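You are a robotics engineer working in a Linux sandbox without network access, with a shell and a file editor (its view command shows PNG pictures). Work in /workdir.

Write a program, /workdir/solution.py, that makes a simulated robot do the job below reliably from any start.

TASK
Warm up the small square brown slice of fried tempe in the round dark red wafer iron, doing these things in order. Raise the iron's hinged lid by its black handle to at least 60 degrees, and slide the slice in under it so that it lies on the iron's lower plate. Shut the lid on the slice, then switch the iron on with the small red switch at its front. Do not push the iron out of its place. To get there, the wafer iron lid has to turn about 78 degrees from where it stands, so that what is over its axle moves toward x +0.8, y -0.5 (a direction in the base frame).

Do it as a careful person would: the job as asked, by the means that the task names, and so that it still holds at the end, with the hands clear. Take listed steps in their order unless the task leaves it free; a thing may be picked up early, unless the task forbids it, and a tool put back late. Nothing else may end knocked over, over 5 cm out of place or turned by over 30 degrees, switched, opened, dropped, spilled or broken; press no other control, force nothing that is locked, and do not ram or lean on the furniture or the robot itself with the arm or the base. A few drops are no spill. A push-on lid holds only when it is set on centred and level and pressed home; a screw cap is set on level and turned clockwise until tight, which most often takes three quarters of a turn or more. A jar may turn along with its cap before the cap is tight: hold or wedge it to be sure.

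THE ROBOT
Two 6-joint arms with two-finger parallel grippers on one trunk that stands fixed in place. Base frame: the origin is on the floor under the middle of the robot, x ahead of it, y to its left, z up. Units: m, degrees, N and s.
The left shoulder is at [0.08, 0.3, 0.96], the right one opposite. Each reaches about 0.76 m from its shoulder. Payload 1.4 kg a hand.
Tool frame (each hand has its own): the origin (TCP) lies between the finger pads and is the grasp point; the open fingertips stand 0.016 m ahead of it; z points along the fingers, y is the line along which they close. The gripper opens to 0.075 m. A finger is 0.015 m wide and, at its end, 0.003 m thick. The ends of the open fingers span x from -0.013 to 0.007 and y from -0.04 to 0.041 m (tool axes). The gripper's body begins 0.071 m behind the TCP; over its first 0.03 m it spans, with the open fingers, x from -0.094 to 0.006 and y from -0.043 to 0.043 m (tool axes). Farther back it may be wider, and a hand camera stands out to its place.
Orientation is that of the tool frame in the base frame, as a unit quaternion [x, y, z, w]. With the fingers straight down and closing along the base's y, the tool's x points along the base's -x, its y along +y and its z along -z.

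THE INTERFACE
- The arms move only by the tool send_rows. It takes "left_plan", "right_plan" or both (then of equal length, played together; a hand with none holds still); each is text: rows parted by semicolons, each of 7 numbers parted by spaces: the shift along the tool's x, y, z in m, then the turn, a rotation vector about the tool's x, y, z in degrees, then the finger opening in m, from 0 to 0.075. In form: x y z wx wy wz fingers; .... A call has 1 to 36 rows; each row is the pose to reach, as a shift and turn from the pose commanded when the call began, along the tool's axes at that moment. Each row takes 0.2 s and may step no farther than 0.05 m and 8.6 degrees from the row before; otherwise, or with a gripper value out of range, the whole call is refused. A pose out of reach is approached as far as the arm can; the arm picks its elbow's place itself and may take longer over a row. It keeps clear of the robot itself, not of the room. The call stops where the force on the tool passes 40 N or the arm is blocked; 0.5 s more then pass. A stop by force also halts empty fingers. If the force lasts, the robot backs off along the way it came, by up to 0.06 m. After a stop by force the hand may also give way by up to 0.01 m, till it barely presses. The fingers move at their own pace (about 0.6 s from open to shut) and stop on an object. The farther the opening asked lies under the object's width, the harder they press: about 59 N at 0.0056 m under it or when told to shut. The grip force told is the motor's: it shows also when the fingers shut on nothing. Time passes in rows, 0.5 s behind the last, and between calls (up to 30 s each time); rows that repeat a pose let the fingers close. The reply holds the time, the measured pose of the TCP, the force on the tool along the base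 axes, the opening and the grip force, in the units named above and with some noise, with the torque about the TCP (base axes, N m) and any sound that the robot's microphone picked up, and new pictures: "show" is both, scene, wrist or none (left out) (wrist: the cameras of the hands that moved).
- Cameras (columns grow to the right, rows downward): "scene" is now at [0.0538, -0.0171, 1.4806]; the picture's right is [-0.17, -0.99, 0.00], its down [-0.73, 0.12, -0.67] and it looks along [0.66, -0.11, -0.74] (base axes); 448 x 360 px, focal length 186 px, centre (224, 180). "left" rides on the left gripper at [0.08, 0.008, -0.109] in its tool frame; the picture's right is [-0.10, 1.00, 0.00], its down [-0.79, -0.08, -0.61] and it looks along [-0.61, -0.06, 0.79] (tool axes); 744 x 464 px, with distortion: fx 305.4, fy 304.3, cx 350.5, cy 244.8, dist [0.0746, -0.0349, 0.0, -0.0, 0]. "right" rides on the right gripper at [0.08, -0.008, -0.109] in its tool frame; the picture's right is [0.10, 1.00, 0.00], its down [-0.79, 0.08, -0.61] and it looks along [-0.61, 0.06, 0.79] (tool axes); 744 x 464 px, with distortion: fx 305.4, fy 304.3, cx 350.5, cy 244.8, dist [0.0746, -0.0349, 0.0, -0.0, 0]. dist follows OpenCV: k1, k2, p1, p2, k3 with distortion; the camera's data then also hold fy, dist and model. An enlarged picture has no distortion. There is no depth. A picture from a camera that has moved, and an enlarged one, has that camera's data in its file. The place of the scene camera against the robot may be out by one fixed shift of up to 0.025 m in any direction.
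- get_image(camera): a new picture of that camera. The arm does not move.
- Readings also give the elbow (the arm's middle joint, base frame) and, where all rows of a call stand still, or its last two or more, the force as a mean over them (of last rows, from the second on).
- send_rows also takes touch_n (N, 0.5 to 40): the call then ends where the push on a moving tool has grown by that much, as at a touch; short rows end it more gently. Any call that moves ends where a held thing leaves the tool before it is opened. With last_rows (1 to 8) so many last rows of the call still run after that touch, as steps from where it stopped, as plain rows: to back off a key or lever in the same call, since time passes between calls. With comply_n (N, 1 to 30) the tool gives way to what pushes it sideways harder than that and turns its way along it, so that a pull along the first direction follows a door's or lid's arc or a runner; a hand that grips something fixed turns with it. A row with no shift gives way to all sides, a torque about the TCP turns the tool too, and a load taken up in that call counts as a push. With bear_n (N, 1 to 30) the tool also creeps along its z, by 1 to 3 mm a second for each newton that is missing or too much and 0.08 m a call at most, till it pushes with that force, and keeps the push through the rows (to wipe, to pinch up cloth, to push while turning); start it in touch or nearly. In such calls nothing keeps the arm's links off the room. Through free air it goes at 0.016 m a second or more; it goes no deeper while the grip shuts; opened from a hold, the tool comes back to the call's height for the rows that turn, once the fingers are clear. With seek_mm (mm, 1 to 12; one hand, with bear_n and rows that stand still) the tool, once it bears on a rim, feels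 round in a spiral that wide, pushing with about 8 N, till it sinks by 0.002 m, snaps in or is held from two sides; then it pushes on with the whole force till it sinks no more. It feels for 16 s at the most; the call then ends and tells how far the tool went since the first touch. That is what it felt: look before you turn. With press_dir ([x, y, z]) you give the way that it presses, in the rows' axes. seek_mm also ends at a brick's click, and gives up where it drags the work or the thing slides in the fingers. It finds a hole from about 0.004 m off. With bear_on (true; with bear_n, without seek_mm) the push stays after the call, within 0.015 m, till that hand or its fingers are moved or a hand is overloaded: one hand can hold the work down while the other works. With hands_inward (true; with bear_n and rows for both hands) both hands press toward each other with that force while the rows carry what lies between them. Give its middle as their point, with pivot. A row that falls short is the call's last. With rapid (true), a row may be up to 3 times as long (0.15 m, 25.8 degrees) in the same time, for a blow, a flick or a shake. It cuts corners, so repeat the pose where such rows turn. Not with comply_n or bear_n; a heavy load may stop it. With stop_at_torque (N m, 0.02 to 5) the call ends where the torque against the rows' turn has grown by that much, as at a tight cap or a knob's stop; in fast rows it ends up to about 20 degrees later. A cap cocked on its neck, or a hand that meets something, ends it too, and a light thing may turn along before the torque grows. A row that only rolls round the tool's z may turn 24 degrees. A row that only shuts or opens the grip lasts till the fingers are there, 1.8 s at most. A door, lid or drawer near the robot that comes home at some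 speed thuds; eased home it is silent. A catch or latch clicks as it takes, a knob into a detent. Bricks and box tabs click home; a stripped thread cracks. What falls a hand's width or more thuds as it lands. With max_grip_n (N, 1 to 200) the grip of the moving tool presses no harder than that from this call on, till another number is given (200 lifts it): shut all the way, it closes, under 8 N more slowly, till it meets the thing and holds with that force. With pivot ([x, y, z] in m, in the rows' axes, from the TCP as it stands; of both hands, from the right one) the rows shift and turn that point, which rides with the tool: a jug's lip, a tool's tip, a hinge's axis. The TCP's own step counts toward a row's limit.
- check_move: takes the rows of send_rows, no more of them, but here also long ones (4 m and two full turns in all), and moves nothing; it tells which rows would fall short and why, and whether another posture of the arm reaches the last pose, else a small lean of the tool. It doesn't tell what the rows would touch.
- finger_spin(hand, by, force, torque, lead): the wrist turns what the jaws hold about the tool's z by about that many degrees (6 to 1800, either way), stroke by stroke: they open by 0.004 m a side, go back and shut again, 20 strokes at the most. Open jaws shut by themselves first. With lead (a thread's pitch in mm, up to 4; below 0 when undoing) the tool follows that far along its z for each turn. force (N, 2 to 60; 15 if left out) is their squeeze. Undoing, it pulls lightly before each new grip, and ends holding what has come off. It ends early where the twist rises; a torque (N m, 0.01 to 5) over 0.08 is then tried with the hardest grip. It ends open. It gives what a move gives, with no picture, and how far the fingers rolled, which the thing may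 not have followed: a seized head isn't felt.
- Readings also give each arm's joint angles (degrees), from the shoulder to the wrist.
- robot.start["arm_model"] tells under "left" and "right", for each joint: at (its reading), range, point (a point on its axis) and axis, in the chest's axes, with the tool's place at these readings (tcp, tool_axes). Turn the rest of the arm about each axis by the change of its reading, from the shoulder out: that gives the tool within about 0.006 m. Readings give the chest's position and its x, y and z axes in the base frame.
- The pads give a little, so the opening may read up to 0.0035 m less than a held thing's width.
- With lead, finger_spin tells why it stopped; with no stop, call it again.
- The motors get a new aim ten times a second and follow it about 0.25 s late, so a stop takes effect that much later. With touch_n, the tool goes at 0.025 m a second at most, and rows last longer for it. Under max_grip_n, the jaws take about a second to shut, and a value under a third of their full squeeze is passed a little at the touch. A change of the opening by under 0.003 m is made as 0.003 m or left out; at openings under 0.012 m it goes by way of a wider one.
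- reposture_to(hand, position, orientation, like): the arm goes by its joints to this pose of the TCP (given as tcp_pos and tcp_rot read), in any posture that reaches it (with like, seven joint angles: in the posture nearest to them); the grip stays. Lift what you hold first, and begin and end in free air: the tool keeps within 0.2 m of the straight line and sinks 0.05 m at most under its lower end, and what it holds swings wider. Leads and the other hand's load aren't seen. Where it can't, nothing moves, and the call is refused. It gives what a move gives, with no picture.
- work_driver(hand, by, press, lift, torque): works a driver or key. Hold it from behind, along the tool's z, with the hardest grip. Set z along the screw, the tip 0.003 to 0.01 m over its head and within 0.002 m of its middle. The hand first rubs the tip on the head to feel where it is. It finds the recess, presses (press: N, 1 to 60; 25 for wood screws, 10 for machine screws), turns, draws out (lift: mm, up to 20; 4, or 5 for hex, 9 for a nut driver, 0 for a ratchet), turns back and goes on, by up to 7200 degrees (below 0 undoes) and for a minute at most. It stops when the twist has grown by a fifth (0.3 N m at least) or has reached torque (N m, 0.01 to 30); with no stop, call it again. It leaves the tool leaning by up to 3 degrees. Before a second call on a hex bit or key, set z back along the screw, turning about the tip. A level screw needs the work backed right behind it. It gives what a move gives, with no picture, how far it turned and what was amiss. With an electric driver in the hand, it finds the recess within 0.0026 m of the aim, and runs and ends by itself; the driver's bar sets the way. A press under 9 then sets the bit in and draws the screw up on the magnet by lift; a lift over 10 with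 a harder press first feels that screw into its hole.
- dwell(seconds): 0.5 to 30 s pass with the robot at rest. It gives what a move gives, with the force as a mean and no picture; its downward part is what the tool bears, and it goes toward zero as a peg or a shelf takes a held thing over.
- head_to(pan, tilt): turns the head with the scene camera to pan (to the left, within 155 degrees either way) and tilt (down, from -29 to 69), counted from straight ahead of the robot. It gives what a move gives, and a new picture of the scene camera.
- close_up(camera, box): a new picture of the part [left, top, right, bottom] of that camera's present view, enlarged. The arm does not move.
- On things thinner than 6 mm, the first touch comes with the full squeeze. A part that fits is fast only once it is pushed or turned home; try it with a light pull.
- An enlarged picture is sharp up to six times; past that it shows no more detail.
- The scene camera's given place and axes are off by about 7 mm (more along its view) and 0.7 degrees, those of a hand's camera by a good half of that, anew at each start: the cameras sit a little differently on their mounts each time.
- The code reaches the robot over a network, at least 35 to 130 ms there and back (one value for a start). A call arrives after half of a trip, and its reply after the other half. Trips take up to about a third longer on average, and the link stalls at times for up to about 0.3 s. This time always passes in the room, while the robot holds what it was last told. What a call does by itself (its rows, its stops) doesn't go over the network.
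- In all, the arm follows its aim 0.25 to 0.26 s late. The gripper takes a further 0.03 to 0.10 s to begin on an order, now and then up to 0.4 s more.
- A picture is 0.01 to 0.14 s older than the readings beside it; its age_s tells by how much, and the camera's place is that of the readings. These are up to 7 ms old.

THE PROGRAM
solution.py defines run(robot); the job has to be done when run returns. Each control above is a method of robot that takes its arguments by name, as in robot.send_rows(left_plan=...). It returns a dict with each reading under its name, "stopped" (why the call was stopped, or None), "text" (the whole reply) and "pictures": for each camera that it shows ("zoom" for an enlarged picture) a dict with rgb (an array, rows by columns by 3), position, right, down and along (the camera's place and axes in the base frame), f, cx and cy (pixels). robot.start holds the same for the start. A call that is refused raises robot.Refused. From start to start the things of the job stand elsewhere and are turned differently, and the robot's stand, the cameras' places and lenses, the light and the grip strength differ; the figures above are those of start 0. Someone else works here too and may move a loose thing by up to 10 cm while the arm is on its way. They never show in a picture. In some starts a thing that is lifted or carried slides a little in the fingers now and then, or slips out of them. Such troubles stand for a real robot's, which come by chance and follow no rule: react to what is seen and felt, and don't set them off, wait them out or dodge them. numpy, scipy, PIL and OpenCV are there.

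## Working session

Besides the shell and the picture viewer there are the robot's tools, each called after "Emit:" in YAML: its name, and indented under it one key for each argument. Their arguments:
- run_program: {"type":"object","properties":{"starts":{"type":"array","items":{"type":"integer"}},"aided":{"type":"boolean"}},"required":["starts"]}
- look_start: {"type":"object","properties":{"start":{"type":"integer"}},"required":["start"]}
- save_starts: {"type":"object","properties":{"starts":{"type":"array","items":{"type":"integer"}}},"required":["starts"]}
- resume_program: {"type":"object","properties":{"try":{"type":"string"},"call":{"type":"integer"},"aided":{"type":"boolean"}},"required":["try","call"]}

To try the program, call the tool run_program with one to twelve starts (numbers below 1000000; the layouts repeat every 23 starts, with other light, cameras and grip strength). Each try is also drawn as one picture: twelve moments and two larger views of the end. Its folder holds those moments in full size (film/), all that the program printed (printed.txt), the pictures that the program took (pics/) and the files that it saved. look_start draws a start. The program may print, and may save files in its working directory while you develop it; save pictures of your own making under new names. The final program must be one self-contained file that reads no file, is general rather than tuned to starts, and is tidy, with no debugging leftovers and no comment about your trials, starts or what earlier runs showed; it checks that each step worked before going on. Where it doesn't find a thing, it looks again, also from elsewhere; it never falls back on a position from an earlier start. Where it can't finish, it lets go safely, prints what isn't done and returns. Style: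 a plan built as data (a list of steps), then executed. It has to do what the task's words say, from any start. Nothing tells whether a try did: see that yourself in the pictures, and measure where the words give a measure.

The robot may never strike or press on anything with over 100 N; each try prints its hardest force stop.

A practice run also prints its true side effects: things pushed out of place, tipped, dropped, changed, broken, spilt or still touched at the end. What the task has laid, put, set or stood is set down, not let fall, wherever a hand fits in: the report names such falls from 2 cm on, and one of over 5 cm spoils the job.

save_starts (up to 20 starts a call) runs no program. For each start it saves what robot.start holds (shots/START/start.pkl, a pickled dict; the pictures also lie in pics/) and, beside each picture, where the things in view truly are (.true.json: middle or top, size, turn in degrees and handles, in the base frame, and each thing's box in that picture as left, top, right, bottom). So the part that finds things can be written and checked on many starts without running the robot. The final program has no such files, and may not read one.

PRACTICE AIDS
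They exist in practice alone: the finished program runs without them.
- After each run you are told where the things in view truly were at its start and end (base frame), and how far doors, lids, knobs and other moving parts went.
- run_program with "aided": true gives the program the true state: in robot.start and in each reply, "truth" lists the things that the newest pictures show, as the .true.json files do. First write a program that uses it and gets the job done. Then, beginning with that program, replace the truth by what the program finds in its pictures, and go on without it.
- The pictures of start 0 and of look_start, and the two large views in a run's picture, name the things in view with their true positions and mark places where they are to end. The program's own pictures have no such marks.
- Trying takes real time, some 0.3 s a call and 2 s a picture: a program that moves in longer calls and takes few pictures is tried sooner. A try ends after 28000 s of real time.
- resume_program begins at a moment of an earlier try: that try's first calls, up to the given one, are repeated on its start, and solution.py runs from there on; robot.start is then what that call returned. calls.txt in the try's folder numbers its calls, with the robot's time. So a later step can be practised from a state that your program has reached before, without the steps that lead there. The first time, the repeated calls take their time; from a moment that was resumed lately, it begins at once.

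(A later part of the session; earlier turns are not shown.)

View /workdir/viz/a.png

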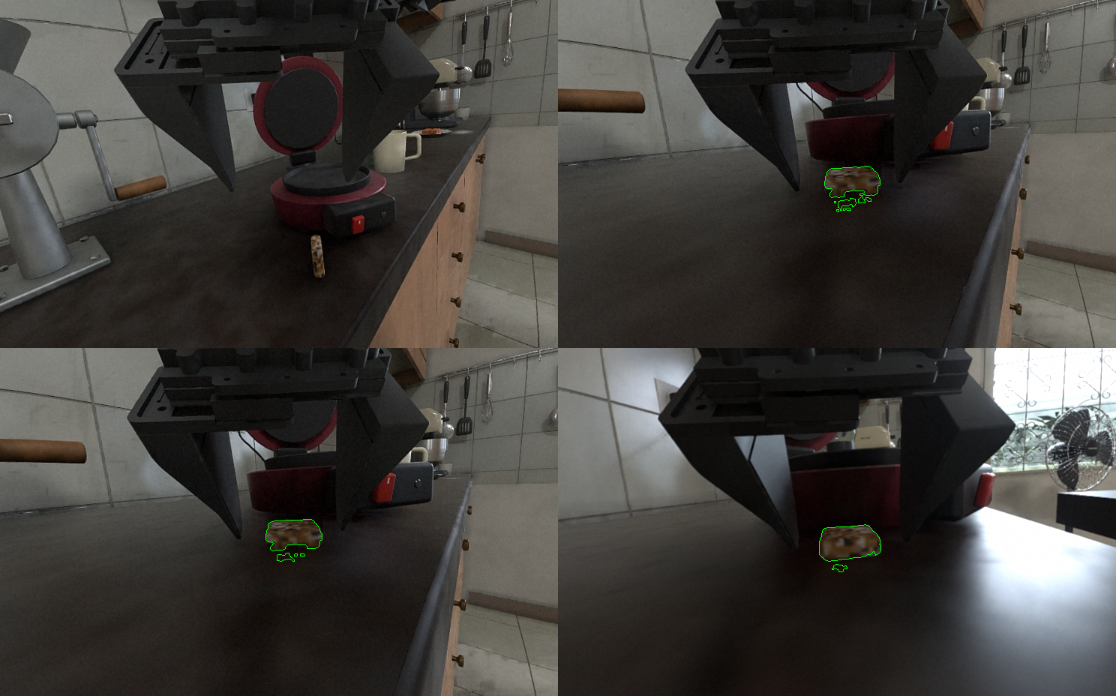

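```bash
cd /workdir/dev && ls && cat mk.sh && cat p1_geom.py && cat p2_vision.py
```

```text
base.py
cal.py
cal2.py
cy.py
dbg.py
e1.py
e2.py
ed.py
err.py
err2.py
kin.py
lay.py
lg.sh
logs.py
mk.sh
mont.py
p1_geom.py
p2_vision.py
p3_arm.py
p4_job.py
res.py
sab.py
sab.sh
sm.py
sol.py
sol_v012.py
sol_v016.py
st.py
stiff.py
sw.sh
t.py
t2.py
t3.py
t4.py
t5.py
t6.py
t7.py
tips.py
tips2.py
v.py
vis0.py
#!/bin/bash
cd /workdir/dev
cat p1_geom.py p2_vision.py p3_arm.py p4_job.py > sol.py
if [ "$1" = final ]; then cp sol.py ../solution.py; else cat sol.py dbg.py > ../solution.py; fi
python3 -c "import ast;ast.parse(open('/workdir/solution.py').read())"
"""Warm a slice of tempe in a wafer iron.

The right hand takes the lid's handle from the side and swings it; the left hand
carries the slice and presses the switch.  The arms' readings are some degrees off,
so before each contact the hand's own camera fits a model of the iron (or of the
slice) to its picture, and the hand is steered in the frame that it saw.

Iron frame: origin on the counter under the plate's middle, x from the handle to
the hinge, y along the hinge to the left, z up.  Poses are 4 x 4 matrices; lengths
are in metres and angles in degrees.
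"""
from collections import namedtuple

import cv2
import numpy as np
from numpy.linalg import inv, norm
from scipy.ndimage import map_coordinates
from scipy.optimize import least_squares
from scipy.spatial import ConvexHull, QhullError
from scipy.spatial.transform import Rotation


class Failed(Exception):
    """A step could not be done as it was tried."""


# ------------------------------------------------------------------ geometry

def pose(rotation=np.eye(3), position=(0, 0, 0)):
    matrix = np.eye(4)
    matrix[:3, :3], matrix[:3, 3] = rotation, position
    return matrix


def shift(x=0.0, y=0.0, z=0.0):
    return pose(position=(x, y, z))


def turn(axis, degrees):
    return pose(Rotation.from_euler(axis, degrees, degrees=True).as_matrix())


def twist(x, about):
    """A shift x[:3] and a turn x[3:6] (radians) about a point."""
    rotation = Rotation.from_rotvec(x[3:6]).as_matrix()
    return pose(rotation, x[:3] + about - rotation @ about)


def apply(matrix, points):
    return np.asarray(points) @ matrix[:3, :3].T + matrix[:3, 3]


def unit(vectors):
    return vectors / (norm(vectors, axis=-1, keepdims=True) + 1e-12)


def bearing(vector):
    return np.degrees(np.arctan2(vector[1], vector[0]))


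def wrap(angle, period=360.0):
    return (angle + period / 2) % period - period / 2


def tool_pose(position, heading, pitch, roll=0.0, point=(0, 0, 0)):
    """The tool with its `point` at `position` and its fingers `pitch` under level."""
    facing = turn("z", heading) @ turn("y", 90 + pitch) @ turn("z", roll)
    return shift(*position) @ facing @ shift(*-np.asarray(point))


def distance(first, second):
    return norm((first - second)[:3, 3])


def route(poses, step, degrees=7.0):
    """The poses after the first, with more put in between so that no step is longer than told."""
    path = []
    for start, end in zip(poses, poses[1:]):
        rotation = Rotation.from_matrix(start[:3, :3].T @ end[:3, :3]).as_rotvec()
        way = end[:3, 3] - start[:3, 3]
        count = max(1, int(np.ceil(max(norm(way) / step, np.degrees(norm(rotation)) / degrees))))
        path += [pose(start[:3, :3] @ Rotation.from_rotvec(rotation * t).as_matrix(), start[:3, 3] + way * t)
                 for t in np.arange(1, count + 1) / count]
    return path


# -------------------------------------------------------------------- shapes

RED, DARK, UNKNOWN = 1, 0, -1
COMPASS = np.array([(np.cos(a), np.sin(a)) for a in np.linspace(0, 2 * np.pi, 48, endpoint=False)])
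Part = namedtuple("Part", "corners faces colour spacing")


def part(corners, colour, spacing=0.004):
    """A convex solid; `spacing` is the distance between samples of its outline."""
    faces = ConvexHull(corners).equations
    faces = faces[np.unique(faces.round(4), axis=0, return_index=True)[1]]
    return Part(np.asarray(corners), faces, colour, spacing)


def moved(solid, matrix):
    return solid._replace(corners=apply(matrix, solid.corners), faces=solid.faces @ inv(matrix))


def drum(*rings):
    """Corners of a round body through the given (radius, height) rings."""
    return np.vstack([np.c_[radius * COMPASS, np.full(len(COMPASS), z)] for radius, z in rings])


def block(low, high, rounding=0.0):
    """Corners of a box with rounded edges."""
    low, high = np.array(low), np.array(high)
    signs = np.array([(i, j, k) for i in (-1, 1) for j in (-1, 1) for k in (-1, 1)])
    bulge = unit(np.argwhere(np.ones((2, 2, 2)))[1:].astype(float))
    core = (low + high) / 2 + signs * ((high - low) / 2 - rounding)
    return np.unique((core[:, None] + rounding * signs[:, None] * bulge).reshape(-1, 3), axis=0)


IRON_RADIUS = 0.104
PLATE_HEIGHT, PLATE_RADIUS, LID_TOP = 0.057, 0.074, 0.0964
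HINGE = np.array([0.112, 0.0, 0.074])
HANDLE_GRIP = np.array([-0.139, -0.010, 0.087])
SWITCH_AXLE = np.array([-0.1295, 0.020, 0.030])
SWITCH_TOUCH = np.array([-0.135, 0.020, 0.0385])
SWITCH_TILT = 12.0

BASE = [part(drum((0.100, 0.0057), (IRON_RADIUS, 0.046), (0.1015, 0.050)), RED),
        part(drum((0.078, 0.050), (0.078, 0.0675)), DARK),
        part(block((-0.126, -0.050, 0.010), (-0.090, 0.050, 0.048), 0.005), DARK, 0.002),
        part(block((0.092, -0.040, 0.020), (0.130, 0.040, 0.070)), UNKNOWN)]
LID = [part(drum((0.1017, 0.074), (0.085, LID_TOP)), RED),
       part(drum((0.0813, 0.0668), (0.0813, 0.074)), DARK),
       part(block((-0.156, -0.030, 0.080), (-0.095, 0.030, 0.0936), 0.004), DARK, 0.002),
       part(block((-0.110, -0.034, 0.073), (-0.090, 0.034, 0.084)), UNKNOWN),
       part(block((0.098, -0.032, 0.066), (0.124, 0.032, 0.100)), UNKNOWN)]
ROCKER = part(block((-0.006, -0.0078, -0.0113), (0.002, 0.0078, 0.0113), 0.0015), RED, 0.0013)

SLICE_SIZE = np.array([0.037, 0.034, 0.012])
HALF_THICKNESS = SLICE_SIZE[2] / 2
SLICE = block(-SLICE_SIZE / 2, SLICE_SIZE / 2, 0.004)

# Tool frame: a fingertip's outline as the hand's camera sees it (y from the pad).
FINGERTIP = np.array([(-0.0245, 0, -0.006), (-0.0059, 0, 0.016), (0.0051, 0, 0.016),
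                      (0.0051, 0.0028, 0.016), (0.006, 0.0077, -0.015)])
TIP_CORNER, TIP_MIDDLE = (0.005, 0, 0.016), (0, 0, 0.016)


def lid_pose(angle):
    return shift(*HINGE) @ turn("y", angle) @ shift(*-HINGE)


def rocker(tilt):
    return moved(ROCKER, shift(*SWITCH_AXLE) @ turn("y", tilt))


def iron_parts(lid):
    """The solids of the iron while it is switched off; the lid's come first."""
    return [moved(solid, lid_pose(lid)) for solid in LID] + BASE + [rocker(-SWITCH_TILT)]


def hand_parts(opening):
    """Solids that enclose the fingers and the gripper's body, in the tool frame."""
    profile = ((0.008, 0.019, 0.005), (-0.010, 0.019, 0.005), (0.009, -0.065, 0.018),
               (-0.098, -0.058, 0.014), (-0.098, -0.075, 0.014))
    fingers = [[(x, side * (opening / 2 + y), z) for x, z, thick in profile for y in (-0.002, thick)]
               for side in (-1, 1)]
    body = block((-0.098, -0.048, -0.120), (0.009, 0.048, -0.055))
    return [part(corners, UNKNOWN) for corners in fingers + [body]]


def cast(solids, eye, rays):
    """For each ray, the index of the first solid that it meets (or -1), and how far."""
    nearest, which = np.full(len(rays), np.inf), np.full(len(rays), -1)
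    for index, solid in enumerate(solids):
        middle = solid.corners.mean(0)
        near = np.flatnonzero(norm(np.cross(unit(rays), middle - eye), axis=1)
                              < norm(solid.corners - middle, axis=1).max())
        slope = rays[near] @ solid.faces[:, :3].T
        reach = -(solid.faces @ np.r_[eye, 1]) / np.where(np.abs(slope) < 1e-12, 1e-12, slope)
        enter = np.where(slope < 0, reach, 0).max(1)
        hit = (enter < np.where(slope >= 0, reach, np.inf).min(1)) & (enter < nearest[near])
        nearest[near[hit]], which[near[hit]] = enter[hit], index
    return which, nearest


def outline(solid, eye):
    """Points on a solid's outline as seen from `eye`, and the outward directions there."""
    rays = solid.corners - eye
    ahead = unit(rays.mean(0))
    across = np.linalg.svd(ahead[None])[2][1:]
    ring = solid.corners[ConvexHull(rays @ across.T / np.maximum(rays @ ahead, 1e-3)[:, None]).vertices]
    sides = np.roll(ring, -1, axis=0) - ring
    length = np.r_[0, np.cumsum(norm(sides, axis=1))]
    along = np.arange(solid.spacing / 2, length[-1], solid.spacing)
    side = np.searchsorted(length, along) - 1
    points = ring[side] + unit(sides[side]) * (along - length[side])[:, None]
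    outward = unit(np.cross(points - eye, sides[side]))
    return points, -outward * np.sign(outward @ ahead)[:, None], unit(sides[side])


def clearance(tool, opening, solids):
    """The least distance of the hand and its camera from the solids."""
    lens = block((0.066, -0.022, -0.128), (0.100, 0.022, -0.100))
    clouds = [solid.corners for solid in hand_parts(opening)] + [lens]
    points = np.vstack([(c[:, None] * t + c[None] * (1 - t)).reshape(-1, 3)
                        for c in clouds for t in (0.25, 0.5)])
    points = np.c_[apply(tool, points), np.ones(len(points))]
    return min((points @ solid.faces.T).max(1).min() for solid in solids)


# -------------------------------------------------------------------- vision

class View:
    """A picture with its camera; `hidden` are solids known to stand before the lens."""

    def __init__(self, picture, offset=(0, 0, 0), hidden=()):
        self.rgb = cv2.GaussianBlur(picture["rgb"].astype(np.float32), (0, 0), 0.9)
        self.size = np.array(self.rgb.shape[1::-1])
        u, _, vt = np.linalg.svd(np.array([picture[k] for k in ("right", "down", "along")]).T)
        self.axes = u @ vt
        self.eye = np.asarray(picture["position"]) + offset
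        self.focal = np.array([picture["f"], picture.get("fy", picture["f"])])
        self.centre = np.array([picture["cx"], picture["cy"]]) - 0.5
        self.bend = picture.get("dist", (0, 0))[:2]
        self.hidden = list(hidden)
        self.light = self.rgb.sum(2)
        self.red = self.rgb[..., 0] + self.rgb[..., 2] - 2 * self.rgb[..., 1]

    def _stretch(self, flat):
        r2 = np.minimum((flat * flat).sum(-1, keepdims=True), 2.3)
        return 1 + self.bend[0] * r2 + self.bend[1] * r2 * r2

    def project(self, points):
        local = (np.asarray(points) - self.eye) @ self.axes
        flat = local[..., :2] / np.maximum(local[..., 2:], 1e-4)
        return flat * self._stretch(flat) * self.focal + self.centre

    def rays(self, pixels):
        flat = bent = (np.atleast_2d(pixels) - self.centre) / self.focal
        for _ in range(4):
            flat = bent / self._stretch(flat)
        return unit(np.c_[flat, np.ones(len(flat))]) @ self.axes.T

    def inside(self, pixels, margin=4):
        return ((pixels >= margin) & (pixels < self.size - 1 - margin)).all(-1)

    def red_mask(self):
        """From -1 (not the iron's red) to 1 (surely)."""
        return np.clip((self.red / (self.light + 30) - 0.2) / 0.08, -1, 1)

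    def box_round(self, point, radius):
        """The box for a close-up that shows `radius` all round a point."""
        half = radius * self.focal[0] / norm(point - self.eye) * self.size / self.size[1]
        half = np.clip(half, self.size / 12, self.size / 2 - 1)
        middle = np.clip(self.project(point), half, self.size - half)
        return [int(round(v)) for v in (*(middle - half), *(middle + half))]


def sample(image, pixels):
    return map_coordinates(image, np.moveaxis(pixels[..., ::-1], -1, 0), order=1, mode="nearest")


def peak(values, index):
    """The top of each row's hill near `index`, as a fractional index, and its height."""
    rows, last = np.arange(len(values)), values.shape[1] - 2
    for _ in range(4):
        index = np.clip(index, 1, last)
        near = np.stack([values[rows, index + k] for k in (-1, 0, 1)])
        top = index + np.clip((near[0] - near[2]) / np.minimum(2 * (near[0] - 2 * near[1] + near[2]), -1e-6), -1, 1)
        index = index + near.argmax(0) - 1
    return top, near[1]


def camera_offset(view, tool, opening):
    """Where a hand's camera truly sits (tool axes), told by the fingertips in its picture."""
    points, ahead, sides = [], [], []
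    for side in (-1, 1):
        line = (FINGERTIP + (0, opening / 2, 0)) * (1, side, 1)
        for start, end, count in zip(line, line[1:], (8, 5, 2, 14)):
            points += [start + (end - start) * t for t in (np.arange(count) + 0.5) / count]
            ahead += [(end - start) * 0.01] * count
            sides += [side] * count
    points = np.array(points)

    def pixels(offset):
        return view.project(apply(tool, points - offset))

    along = unit(pixels(-np.array(ahead)) - pixels(0))
    outward = along[:, ::-1] * (1, -1) * np.array(sides)[:, None]
    shade = np.log(view.light + 30)
    grid = np.mgrid[-0.016:0.0161:0.001, -0.014:0.0141:0.001, -0.021:0.0211:0.003].reshape(3, -1).T
    tried = pixels(grid[:, None])
    rise = sample(shade, tried + 1.5 * outward) - sample(shade, tried - 1.5 * outward)
    offset = grid[np.clip(rise, -0.1, 0.3).sum(1).argmax()]
    for reach in (4, 3, 2):
        steps = np.arange(-reach - 1, reach + 1.1, 0.5)
        profile = sample(view.light, pixels(offset)[:, None] + steps[:, None] * outward[:, None])
        rise = profile[:, 4:] - profile[:, :-4]
        top, height = peak(rise, rise.argmax(1))
        found = pixels(offset) + (steps[2] + top * 0.5)[:, None] * outward
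        clear = height > 12
        fit = least_squares(lambda x: np.r_[((pixels(x) - found) * outward).sum(1) * clear, x / 0.01],
                            offset, loss="cauchy", f_scale=0.5, x_scale=0.001)
        offset = fit.x
    agree = (np.abs(fit.fun[:-3]) < 0.7) & clear
    return offset, agree.reshape(2, -1).mean(1).min()


Sighting = namedtuple("Sighting", "frame lid share count")
NEAR_SEARCH, FAR_SEARCH = (16, 10, 6, 4, 3), (28, 20, 14, 10, 6, 4, 3)


def solids_in(view, frame, lid):
    """All that the view is known to hold, the colour of each, and the eye, in the iron's frame."""
    solids = iron_parts(lid) + [moved(solid, inv(frame)) for solid in view.hidden]
    return solids, np.array([solid.colour for solid in solids] + [DARK]), apply(inv(frame), view.eye)


def red_borders(view, frame, lid):
    """Where the model's red borders on other colours: points, their solids, and the ways out of red."""
    solids, colours, eye = solids_in(view, frame, lid)
    borders = []
    for index, solid in enumerate(solids):
        if solid.colour == UNKNOWN:
            continue
        points, outward, along = outline(solid, eye)
        within, _ = cast(solids, eye, points - 0.0015 * outward - eye)
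        beyond, depth = cast(solids, eye, points + 0.0015 * outward - eye)
        pixels = view.project(apply(frame, points))
        keep = (within == index) & (colours[beyond] == 1 - solid.colour) & (depth > 0.985) & view.inside(pixels)
        normal = unit(view.project(apply(frame, points + 1e-4 * along)) - pixels)[:, ::-1] * (1, -1)
        out = np.sign(((view.project(apply(frame, points + 1e-4 * outward)) - pixels) * normal).sum(1))
        normal *= out[:, None] * (1 if solid.colour == RED else -1)
        borders.append((points[keep], np.full(keep.sum(), index), normal[keep]))
    return [np.concatenate(column) for column in zip(*borders)]


def find_borders(view, pixels, normals, reach):
    """Looks along each normal for where red ends; gives the places and which were found."""
    steps = np.arange(-reach - 2, reach + 2.1, 0.5)
    lines = pixels[:, None] + steps[:, None] * normals[:, None]
    sideways = normals[:, None, ::-1] * (1.5, -1.5)
    red, light = (np.mean([sample(image, lines + k * sideways) for k in (-1, 0, 1)], 0)
                  for image in (view.red, view.light))
    drop = red[:, :-6] - red[:, 6:]
    hue = np.maximum(red / (light + 30), 0)
    sure = np.clip((hue[:, :-6] - hue[:, 6:]) / 0.12, 0, 1)
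    best = (np.sqrt(np.maximum(drop, 0)) * sure * np.exp(-0.35 * (steps[3:-3] / reach) ** 2)).argmax(1)
    top, height = peak(drop, best)
    found = (height > 5) & (sure[np.arange(len(best)), best] > 0.4)
    return pixels + (steps[3] + top * 0.5)[:, None] * normals, found


def fit_iron(view, frame, lid, about, doubt, reaches=NEAR_SEARCH):
    """Bends the iron's pose and lid angle onto the picture's red borders.

    `doubt` tells how far the given pose may be off: shift, tilt, turn and lid angle.
    """
    first, scale = frame, np.r_[[doubt[0]] * 3, np.radians([doubt[1], doubt[1], doubt[2], doubt[3]])]
    first_lid, x = lid, np.zeros(7)
    for reach in reaches:
        points, solid, normals = red_borders(view, frame, lid)
        if len(points) < 20:
            return Sighting(first, first_lid, 0.0, 0)
        places, found = find_borders(view, view.project(apply(frame, points)), normals, reach)
        on_lid, shut = solid < len(LID), apply(inv(lid_pose(lid)), points)

        def misfit(x):
            swung = apply(lid_pose(first_lid + np.degrees(x[6])), shut)
            pixels = view.project(apply(twist(x, about) @ first, np.where(on_lid[:, None], swung, points)))
            return ((pixels - places) * normals).sum(1)[found]

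        def cost(x):
            soft = max(0.7, reach / 5)
            error = misfit(x) / soft
            return np.r_[np.sign(error) * np.sqrt(np.log1p(error * error)), 2 * x / scale]

        x = least_squares(cost, x, x_scale=scale, max_nfev=15).x
        frame, lid = twist(x, about) @ first, first_lid + np.degrees(x[6])
    millimetre = 0.001 * view.focal[0] / norm(apply(frame, points[found]) - view.eye, axis=1)
    count = int((np.abs(misfit(x)) < np.maximum(1.5, millimetre)).sum())
    return Sighting(frame, lid, count / len(points), count)


def slide_iron(view, frame, lid, reach, cell=5):
    """Slides the model's red patch over the picture; gives the best score and pose."""
    cells = view.size // cell
    pad = reach // cell
    grid = np.stack(np.meshgrid(*(np.arange(-pad, n + pad) for n in cells)), -1)
    solids, colours, eye = solids_in(view, frame, lid)
    rays = view.rays(((grid + 0.5) * cell - 0.5).reshape(-1, 2)) @ frame[:3, :3]
    seen = colours[cast(solids[:len(solids) - len(view.hidden)], eye, rays)[0]].reshape(grid.shape[:2])
    covered = cast(solids[len(solids) - len(view.hidden):], eye, rays)[0].reshape(grid.shape[:2]) >= 0
    patch = (seen == RED).astype(np.float32)
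    patch -= (cv2.dilate(patch, np.ones((7, 7))) > 0) & (seen == DARK)
    mask = cv2.resize(view.red_mask()[:cells[1] * cell, :cells[0] * cell], tuple(cells), interpolation=cv2.INTER_AREA)
    mask[covered[pad:-pad, pad:-pad]] = 0
    scores = cv2.matchTemplate(patch, np.maximum(mask, -0.5).astype(np.float32), cv2.TM_CCORR)
    row, column = np.unravel_index(scores.argmax(), scores.shape)
    middle = apply(frame, (0, 0, PLATE_HEIGHT))
    ray = view.rays(view.project(middle) + (pad - np.array([column, row])) * cell)[0]
    return scores.max(), shift(*(view.eye + ray * norm(middle - view.eye) - middle)) @ frame


def red_blobs(view):
    """Guesses of the iron's place from the picture's larger red patches, the largest first."""
    count, labels, stats, middles = cv2.connectedComponentsWithStats((view.red_mask() > 0).astype(np.uint8))
    guesses = []
    for index in 1 + np.argsort(-stats[1:count, cv2.CC_STAT_AREA])[:3]:
        rays = view.rays(np.argwhere(labels == index)[:, ::-1])
        ahead = view.rays(middles[index])[0]
        width = np.ptp(rays @ unit(np.cross(ahead, (0, 0, 1))))
        if 0.12 < width < 0.7:
            guesses.append(view.eye + ahead * 2 * IRON_RADIUS / width)
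    return guesses


def search_iron(view, lid):
    """The upright iron in a close picture of it, with its front on the robot's side."""
    guesses = red_blobs(view)
    if not guesses:
        return Sighting(np.eye(4), lid, 0.0, 0)
    place = shift(*guesses[0]) @ shift(z=-0.07)
    tried = sorted((slide_iron(view, place @ turn("z", yaw), lid, 60, 6) for yaw in range(-90, 91, 10)),
                   key=lambda result: -result[0])
    return max((fit_iron(view, frame, lid, frame[:3, 3], (0.05, 0.7, 15, 10 if lid else 1)) for _, frame in tried[:3]),
               key=lambda sighting: sighting.share * sighting.count)


def extent(pixels):
    """How far the pixels reach in each direction of the compass."""
    return (pixels @ COMPASS.T).max(0)


def switch_is_on(view, frame):
    """Which way the rocker is tipped, told by its outline; None if it is not plain to see."""
    shapes = [view.project(apply(frame, rocker(tilt).corners)) for tilt in (-SWITCH_TILT, SWITCH_TILT)]
    _, labels, _, middles = cv2.connectedComponentsWithStats((view.red_mask() > 0).astype(np.uint8))
    patch = labels == norm(middles - shapes[0].mean(0), axis=1).argmin()
    seen = extent(np.argwhere(patch)[:, ::-1])
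    slack = np.c_[COMPASS, np.ones(len(COMPASS))]
    off, on = (norm(error - slack @ np.linalg.lstsq(slack, error, rcond=None)[0])
               for error in (extent(shape) - seen for shape in shapes))
    return None if min(off, on) > 0.8 * max(off, on) else bool(on < off)


def golden(rgb):
    """How golden each pixel is; grey, white and the iron's red count for little."""
    return np.maximum(np.minimum(rgb[..., 0] - rgb[..., 2], 3 * (rgb[..., 1] - rgb[..., 2])), 0)


def mottled(rgb):
    """Whether these pixels are patchy golden brown and pale, like the slice."""
    warmth = (rgb[:, 0] - rgb[:, 2]) / (rgb[:, 0] + rgb[:, 2] + 1)
    low, high = np.percentile(warmth, (12, 88))
    return high > 0.22 and high - low > 0.1


def spot_slices(view, frame, height, cell=0.002, span=0.45):
    """Middles (iron frame) of slice-like patches, taken to lie at `height`."""
    axis = np.arange(-span, span, cell)
    points = np.stack([*np.meshgrid(axis, axis), np.full((len(axis),) * 2, height)], -1)
    pixels = view.project(apply(frame, points)).astype(np.float32)
    plan = cv2.remap(view.rgb, pixels[..., 0], pixels[..., 1], cv2.INTER_LINEAR, borderMode=cv2.BORDER_REPLICATE)
    gold = golden(plan)
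    mask = (gold > 1.7 * cv2.medianBlur(gold.astype(np.uint8), 45) + 12) & view.inside(pixels, 0)
    mask = cv2.morphologyEx(mask.astype(np.uint8), cv2.MORPH_CLOSE, np.ones((3, 3)))
    mask = cv2.morphologyEx(mask, cv2.MORPH_OPEN, np.ones((5, 5)))
    count, labels, stats, _ = cv2.connectedComponentsWithStats(mask)
    sizes = stats[:, cv2.CC_STAT_AREA] * cell ** 2 / (SLICE_SIZE[0] * SLICE_SIZE[1])
    return [points[labels == index].mean(0) for index in range(1, count)
            if 0.35 < sizes[index] < 4 and mottled(plan[labels == index])]


def slice_pixels(view, centre, radius):
    """The pixels of the golden patch near `centre`, which is about `radius` in size, or None."""
    rows, columns = np.indices(view.light.shape)
    away = np.hypot(columns - centre[0], rows - centre[1]) / radius
    gold, ring = golden(view.rgb), (away > 1.1) & (away < 1.8)
    if (away < 0.6).sum() < 20:
        return None
    ground, top = np.median(gold[ring]), np.percentile(gold[away < 1.1], 92)
    mask = ((gold > ground + 0.35 * (top - ground)) & (away < 2)).astype(np.uint8)
    mask = cv2.morphologyEx(mask, cv2.MORPH_OPEN, np.ones((3, 3)))
    reach = np.ones((2 * int(radius / 14) + 1,) * 2)
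    count, labels = cv2.connectedComponents(cv2.dilate(mask, reach))
    if count < 2 or top < 1.5 * ground + 15:
        return None
    near = labels == np.bincount(labels[labels > 0], (2.2 - away)[labels > 0]).argmax()
    green = view.rgb[..., 1]
    pale = green > max((np.median(green[ring]) + np.percentile(green[near], 85)) / 2, np.percentile(green[ring], 90))
    patch = near & ((mask > 0) | pale)
    pixels = np.argwhere(patch)[:, ::-1]
    return pixels if len(pixels) > 30 and view.inside(pixels, 1).all() and mottled(view.rgb[patch]) else None


Lying = namedtuple("Lying", "middle yaw misfit on_edge")


def fit_slice(view, frame, middle, doubt, on_edge=False):
    """How the slice lies (iron frame), from its outline near `middle`; None if it is not there.

    `doubt` tells how far `middle` may be off, sideways and in height.
    """
    radius = 0.025 * view.focal[0] / norm(apply(frame, middle) - view.eye)
    pixels = slice_pixels(view, view.project(apply(frame, middle)), radius)
    if pixels is None:
        return None
    seen, shape = extent(pixels), apply(turn("x", 90 * on_edge), SLICE)

    def cost(x):
        corners = apply(frame @ shift(*x[:3]) @ turn("z", x[3]), shape)
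        millimetres = (extent(view.project(corners)) - seen) / radius * 25
        return np.r_[millimetres, 2 * (x[:3] - middle) / (doubt[0], doubt[0], doubt[1])]

    fit = min((least_squares(cost, np.r_[middle, yaw], x_scale=(0.005, 0.005, 0.005, 10), loss="soft_l1", max_nfev=30)
               for yaw in range(0, 180, 45)), key=lambda result: result.cost)
    misfit = np.sqrt(np.mean(fit.fun[:-3] ** 2))
    return Lying(fit.x[:3], fit.x[3], misfit, on_edge) if misfit < 2.5 else None


def find_slices(view, frame, height=HALF_THICKNESS):
    """The slices in a picture, on the counter (flat or on edge) or on the iron, the likeliest first."""
    eye, found = apply(inv(frame), view.eye), []
    for spot in spot_slices(view, frame, height):
        flat, standing, on_iron = (eye + (spot - eye) * (level - eye[2]) / (spot - eye)[2]
                                   for level in (HALF_THICKNESS, SLICE_SIZE[1] / 2, PLATE_HEIGHT + HALF_THICKNESS))
        covered = cast(BASE, eye, (flat - eye)[None])[1][0] < 1
        for middle, on_edge in [(on_iron, False)] if covered else [(flat, False), (standing, True)]:
            lying = fit_slice(view, frame, middle, (0.03, 0.003), on_edge)
            if lying:
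                found.append(lying._replace(middle=middle))
    return sorted(found, key=lambda lying: lying.misfit + 0.8 * lying.on_edge)
```

```bash
cd /workdir/dev && cat p3_arm.py
```

```text
# ---------------------------------------------------------------------- arms

WIDE = 0.075
MOST_ROWS, ROW_LENGTH, ROW_TURN = 36, 0.045, 8.0
JOINT_MARGIN = np.array([[3, 3], [3, 3], [26, 3], [3, 3], [6, 6], [5, 5]])
LEVER = 0.1     # weighs a turn (radians) against a shift


def difference(target, actual):
    turned = Rotation.from_matrix(target[:3, :3] @ actual[:3, :3].T).as_rotvec()
    return np.r_[(target - actual)[:3, 3], LEVER * turned]


class Joints:
    """An arm's chain of joints (radians): what it reaches, and how far its readings err."""

    def __init__(self, start, side):
        model = start["arm_model"][side]
        self.moving = [i for i, (low, high) in enumerate(model["range"]) if high > low]
        chest = pose(np.array(start["chest axes"]).T, start["chest position"])
        self.first = np.radians(model["at"])[self.moving]
        self.limits = np.radians(np.array(model["range"])[self.moving] + JOINT_MARGIN * (1, -1))
        self.pivots = apply(chest, np.array(model["point"])[self.moving])
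        self.axes = unit(np.array(model["axis"])[self.moving] @ chest[:3, :3].T)
        self.tool = chest @ pose(np.array(model["tool_axes"]).T, model["tcp"])
        self.shoulder = self.pivots[0]
        self.errors = np.zeros(9)   # of the six joints, then of the head camera's place
        self.doubt = np.diag([np.radians(2)] * 6 + [0.015] * 3) ** 2

    def chain(self, angles):
        """The tool's pose at these angles, and how it changes with each of them."""
        matrix, placed = np.eye(4), []
        for pivot, axis, angle in zip(self.pivots, self.axes, angles - self.first):
            placed.append((apply(matrix, pivot), matrix[:3, :3] @ axis))
            matrix = matrix @ twist(np.r_[0, 0, 0, axis * angle], pivot)
        tool = matrix @ self.tool
        return tool, np.array([np.r_[np.cross(axis, tool[:3, 3] - pivot), LEVER * axis] for pivot, axis in placed]).T

    def solve(self, target):
        """The angles that bring the tool nearest to the target, with room to spare."""
        angles = self.first.copy()
        angles[0] += np.radians(bearing(target[:3, 3] - self.shoulder)) * np.sign(self.axes[0, 2])
        for _ in range(30):
            tool, slopes = self.chain(angles)
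            miss = difference(target, tool)
            if norm(miss) < 0.0005:
                break
            slopes[:, np.where(slopes.T @ miss < 0, angles <= self.limits[:, 0], angles >= self.limits[:, 1])] = 0
            step = np.linalg.solve(slopes.T @ slopes + 1e-4 * np.eye(6), slopes.T @ miss)
            angles = np.clip(angles + np.clip(step, -0.26, 0.26), *self.limits.T)
        return angles

    def nearest(self, target):
        """The target itself if it is in reach, else the reachable pose next to it."""
        tool = self.chain(self.solve(target))[0]
        return target if norm(difference(target, tool)) < 0.0005 else tool

    def misreading(self, angles):
        """What takes the tool's true pose to its reading, in this posture."""
        return self.chain(angles)[0] @ inv(self.chain(angles + self.errors[:6])[0])

    def learn(self, angles, seen):
        """Weighs in a sighting of the tool's true pose (one step of a Kalman filter)."""
        tool, slopes = self.chain(angles + self.errors[:6])
        slopes = np.c_[slopes, np.eye(6, 3)]
        miss = difference(seen, shift(*self.errors[6:]) @ tool)
        gain = self.doubt @ slopes.T @ inv(slopes @ self.doubt @ slopes.T + 0.002 ** 2 * np.eye(6))
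        self.errors = self.errors + gain @ miss
        self.doubt = self.doubt - gain @ slopes @ self.doubt


class Arm:
    """One arm with its gripper and camera.  Poses are as the arm reads them, unless told."""

    def __init__(self, robot, side):
        self.robot, self.side, self.reply = robot, side, robot.start
        self.joints = Joints(robot.start, side)
        self.command = self.tool
        self.opening = WIDE
        self.least_gap = None        # set while the fingers are shut on something
        self.offset = np.zeros(3)    # of the camera from its given place, in tool axes
        self.iron = None             # the iron's true pose, as well as this arm knows it

    @property
    def tool(self):
        return pose(Rotation.from_quat(self.reply[self.side + "_tcp_rot"]).as_matrix(),
                    self.reply[self.side + "_tcp_pos"])

    @property
    def angles(self):
        return np.radians(self.reply[self.side + "_joint angles"])[self.joints.moving]

    @property
    def gap(self):
        return self.reply[self.side + "_opening"]

    @property
    def force(self):
        return np.array(self.reply[self.side + "_ft_force"])

    @property
    def holding(self):
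        return self.least_gap is not None and self.gap > self.least_gap

    @property
    def lag(self):
        """The shift by which the command now stands beyond the tool."""
        return shift(*(self.command - self.tool)[:3, 3])

    @property
    def frame(self):
        """The iron's pose among the readings of the present posture."""
        return self.joints.misreading(self.angles) @ self.iron

    @property
    def place(self):
        """The tool's pose in the iron's frame."""
        return inv(self.frame) @ self.tool

    def at(self, place):
        """The reading at which the tool will stand at `place` in the iron's frame."""
        target = self.iron @ place
        return self.joints.misreading(self.joints.solve(target) - self.joints.errors[:6]) @ target

    def shortfall(self, place):
        """By how much the tool fails to reach `place` in the iron's frame."""
        target = self.at(place)
        return norm(difference(target, self.joints.nearest(target)))

    def note_frame(self, frame, head_frame):
        """Takes in where this hand's camera has just seen the iron."""
        upright = shift(*head_frame[:3, 3]) @ turn("z", bearing(head_frame[:, 0]))
        self.joints.learn(self.angles, upright @ inv(frame) @ self.tool)
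        self.iron = inv(self.joints.misreading(self.angles)) @ frame

    def near_body(self, forward, height, heading, pitch):
        """A pose `forward` of the shoulder and `height` above it."""
        return tool_pose(self.joints.shoulder + (forward, 0, height), heading, pitch)

    def _send(self, rows, **options):
        """One call of send_rows; tells why it ended early, if it did."""
        plan = []
        for target in rows:
            local = inv(self.command) @ target
            row = (*local[:3, 3], *Rotation.from_matrix(local[:3, :3]).as_rotvec(degrees=True), self.opening)
            plan.append(" ".join(f"{value:.5f}" for value in row))
        self.reply = self.robot.send_rows(**{self.side + "_plan": "; ".join(plan)}, **options)
        stopped, short = self.reply["stopped"], "out of reach" in self.reply["text"]
        self.command = self.tool if stopped or short else rows[-1]
        return stopped or ("out of reach" if distance(self.command, rows[-1]) > 0.025 else None)

    def _close(self, **options):
        """Keeps the hand still until the closing fingers have come to rest."""
        for _ in range(6):
            before = self.gap
            self._send([self.command] * 3, **options)
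            if abs(self.gap - before) < 0.0006:
                break

    def move(self, *poses, opening=None, step=0.035, hold=1, **options):
        """Goes through the poses on straight lines, `step` a row, and rests `hold` rows."""
        self.opening = self.opening if opening is None else opening
        path = [self.joints.nearest(target) for target in route([self.command, *poses], step)] or [self.command]
        path += path[-1:] * hold
        while path:
            path = route([self.command, *path], ROW_LENGTH, ROW_TURN)
            rows = path[:MOST_ROWS]
            why, done = self._send(rows, **options), len(rows)
            if why and "left the tool" in why and self.least_gap:
                done = 1 + int(np.argmin([distance(row, self.tool) for row in rows]))
                self._close()
            elif why:
                raise Failed(f"the {self.side} arm fell short: {why}")
            if self.least_gap and not self.holding:
                raise Failed(f"the {self.side} hand lost its hold")
            path = path[done:]

    def grip(self, force, least_gap, most_gap):
        """Shuts the fingers on a thing that leaves them between the two gaps."""
        self.opening = 0.0
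        self._close(max_grip_n=force)
        if not least_gap < self.gap < most_gap:
            raise Failed(f"the {self.side} hand missed its hold")
        self.least_gap = least_gap

    def release(self, opening):
        self.least_gap = None
        self.move(opening=opening, hold=2)

    def look(self, *poses, **options):
        """Moves, comes to rest and takes a picture."""
        self.move(*poses, hold=2, **options)
        picture = self.robot.get_image(camera=self.side)["pictures"][self.side]
        hand = [moved(solid, self.tool) for solid in hand_parts(max(self.gap, 0))]
        return View(picture, self.tool[:3, :3] @ self.offset, hand)

    def withdraw(self):
        """Backs out along the fingers, rises, and comes to rest near the body."""
        rest = self.near_body(0.30, 0.14, 0, 45)
        if distance(rest, self.command) > 0.1:
            back = self.command @ shift(z=-0.07)
            self.move(back, step=0.02, hold=0)
            self.move(shift(z=max(rest[2, 3] - 0.06 - back[2, 3], 0)) @ back, rest)
```

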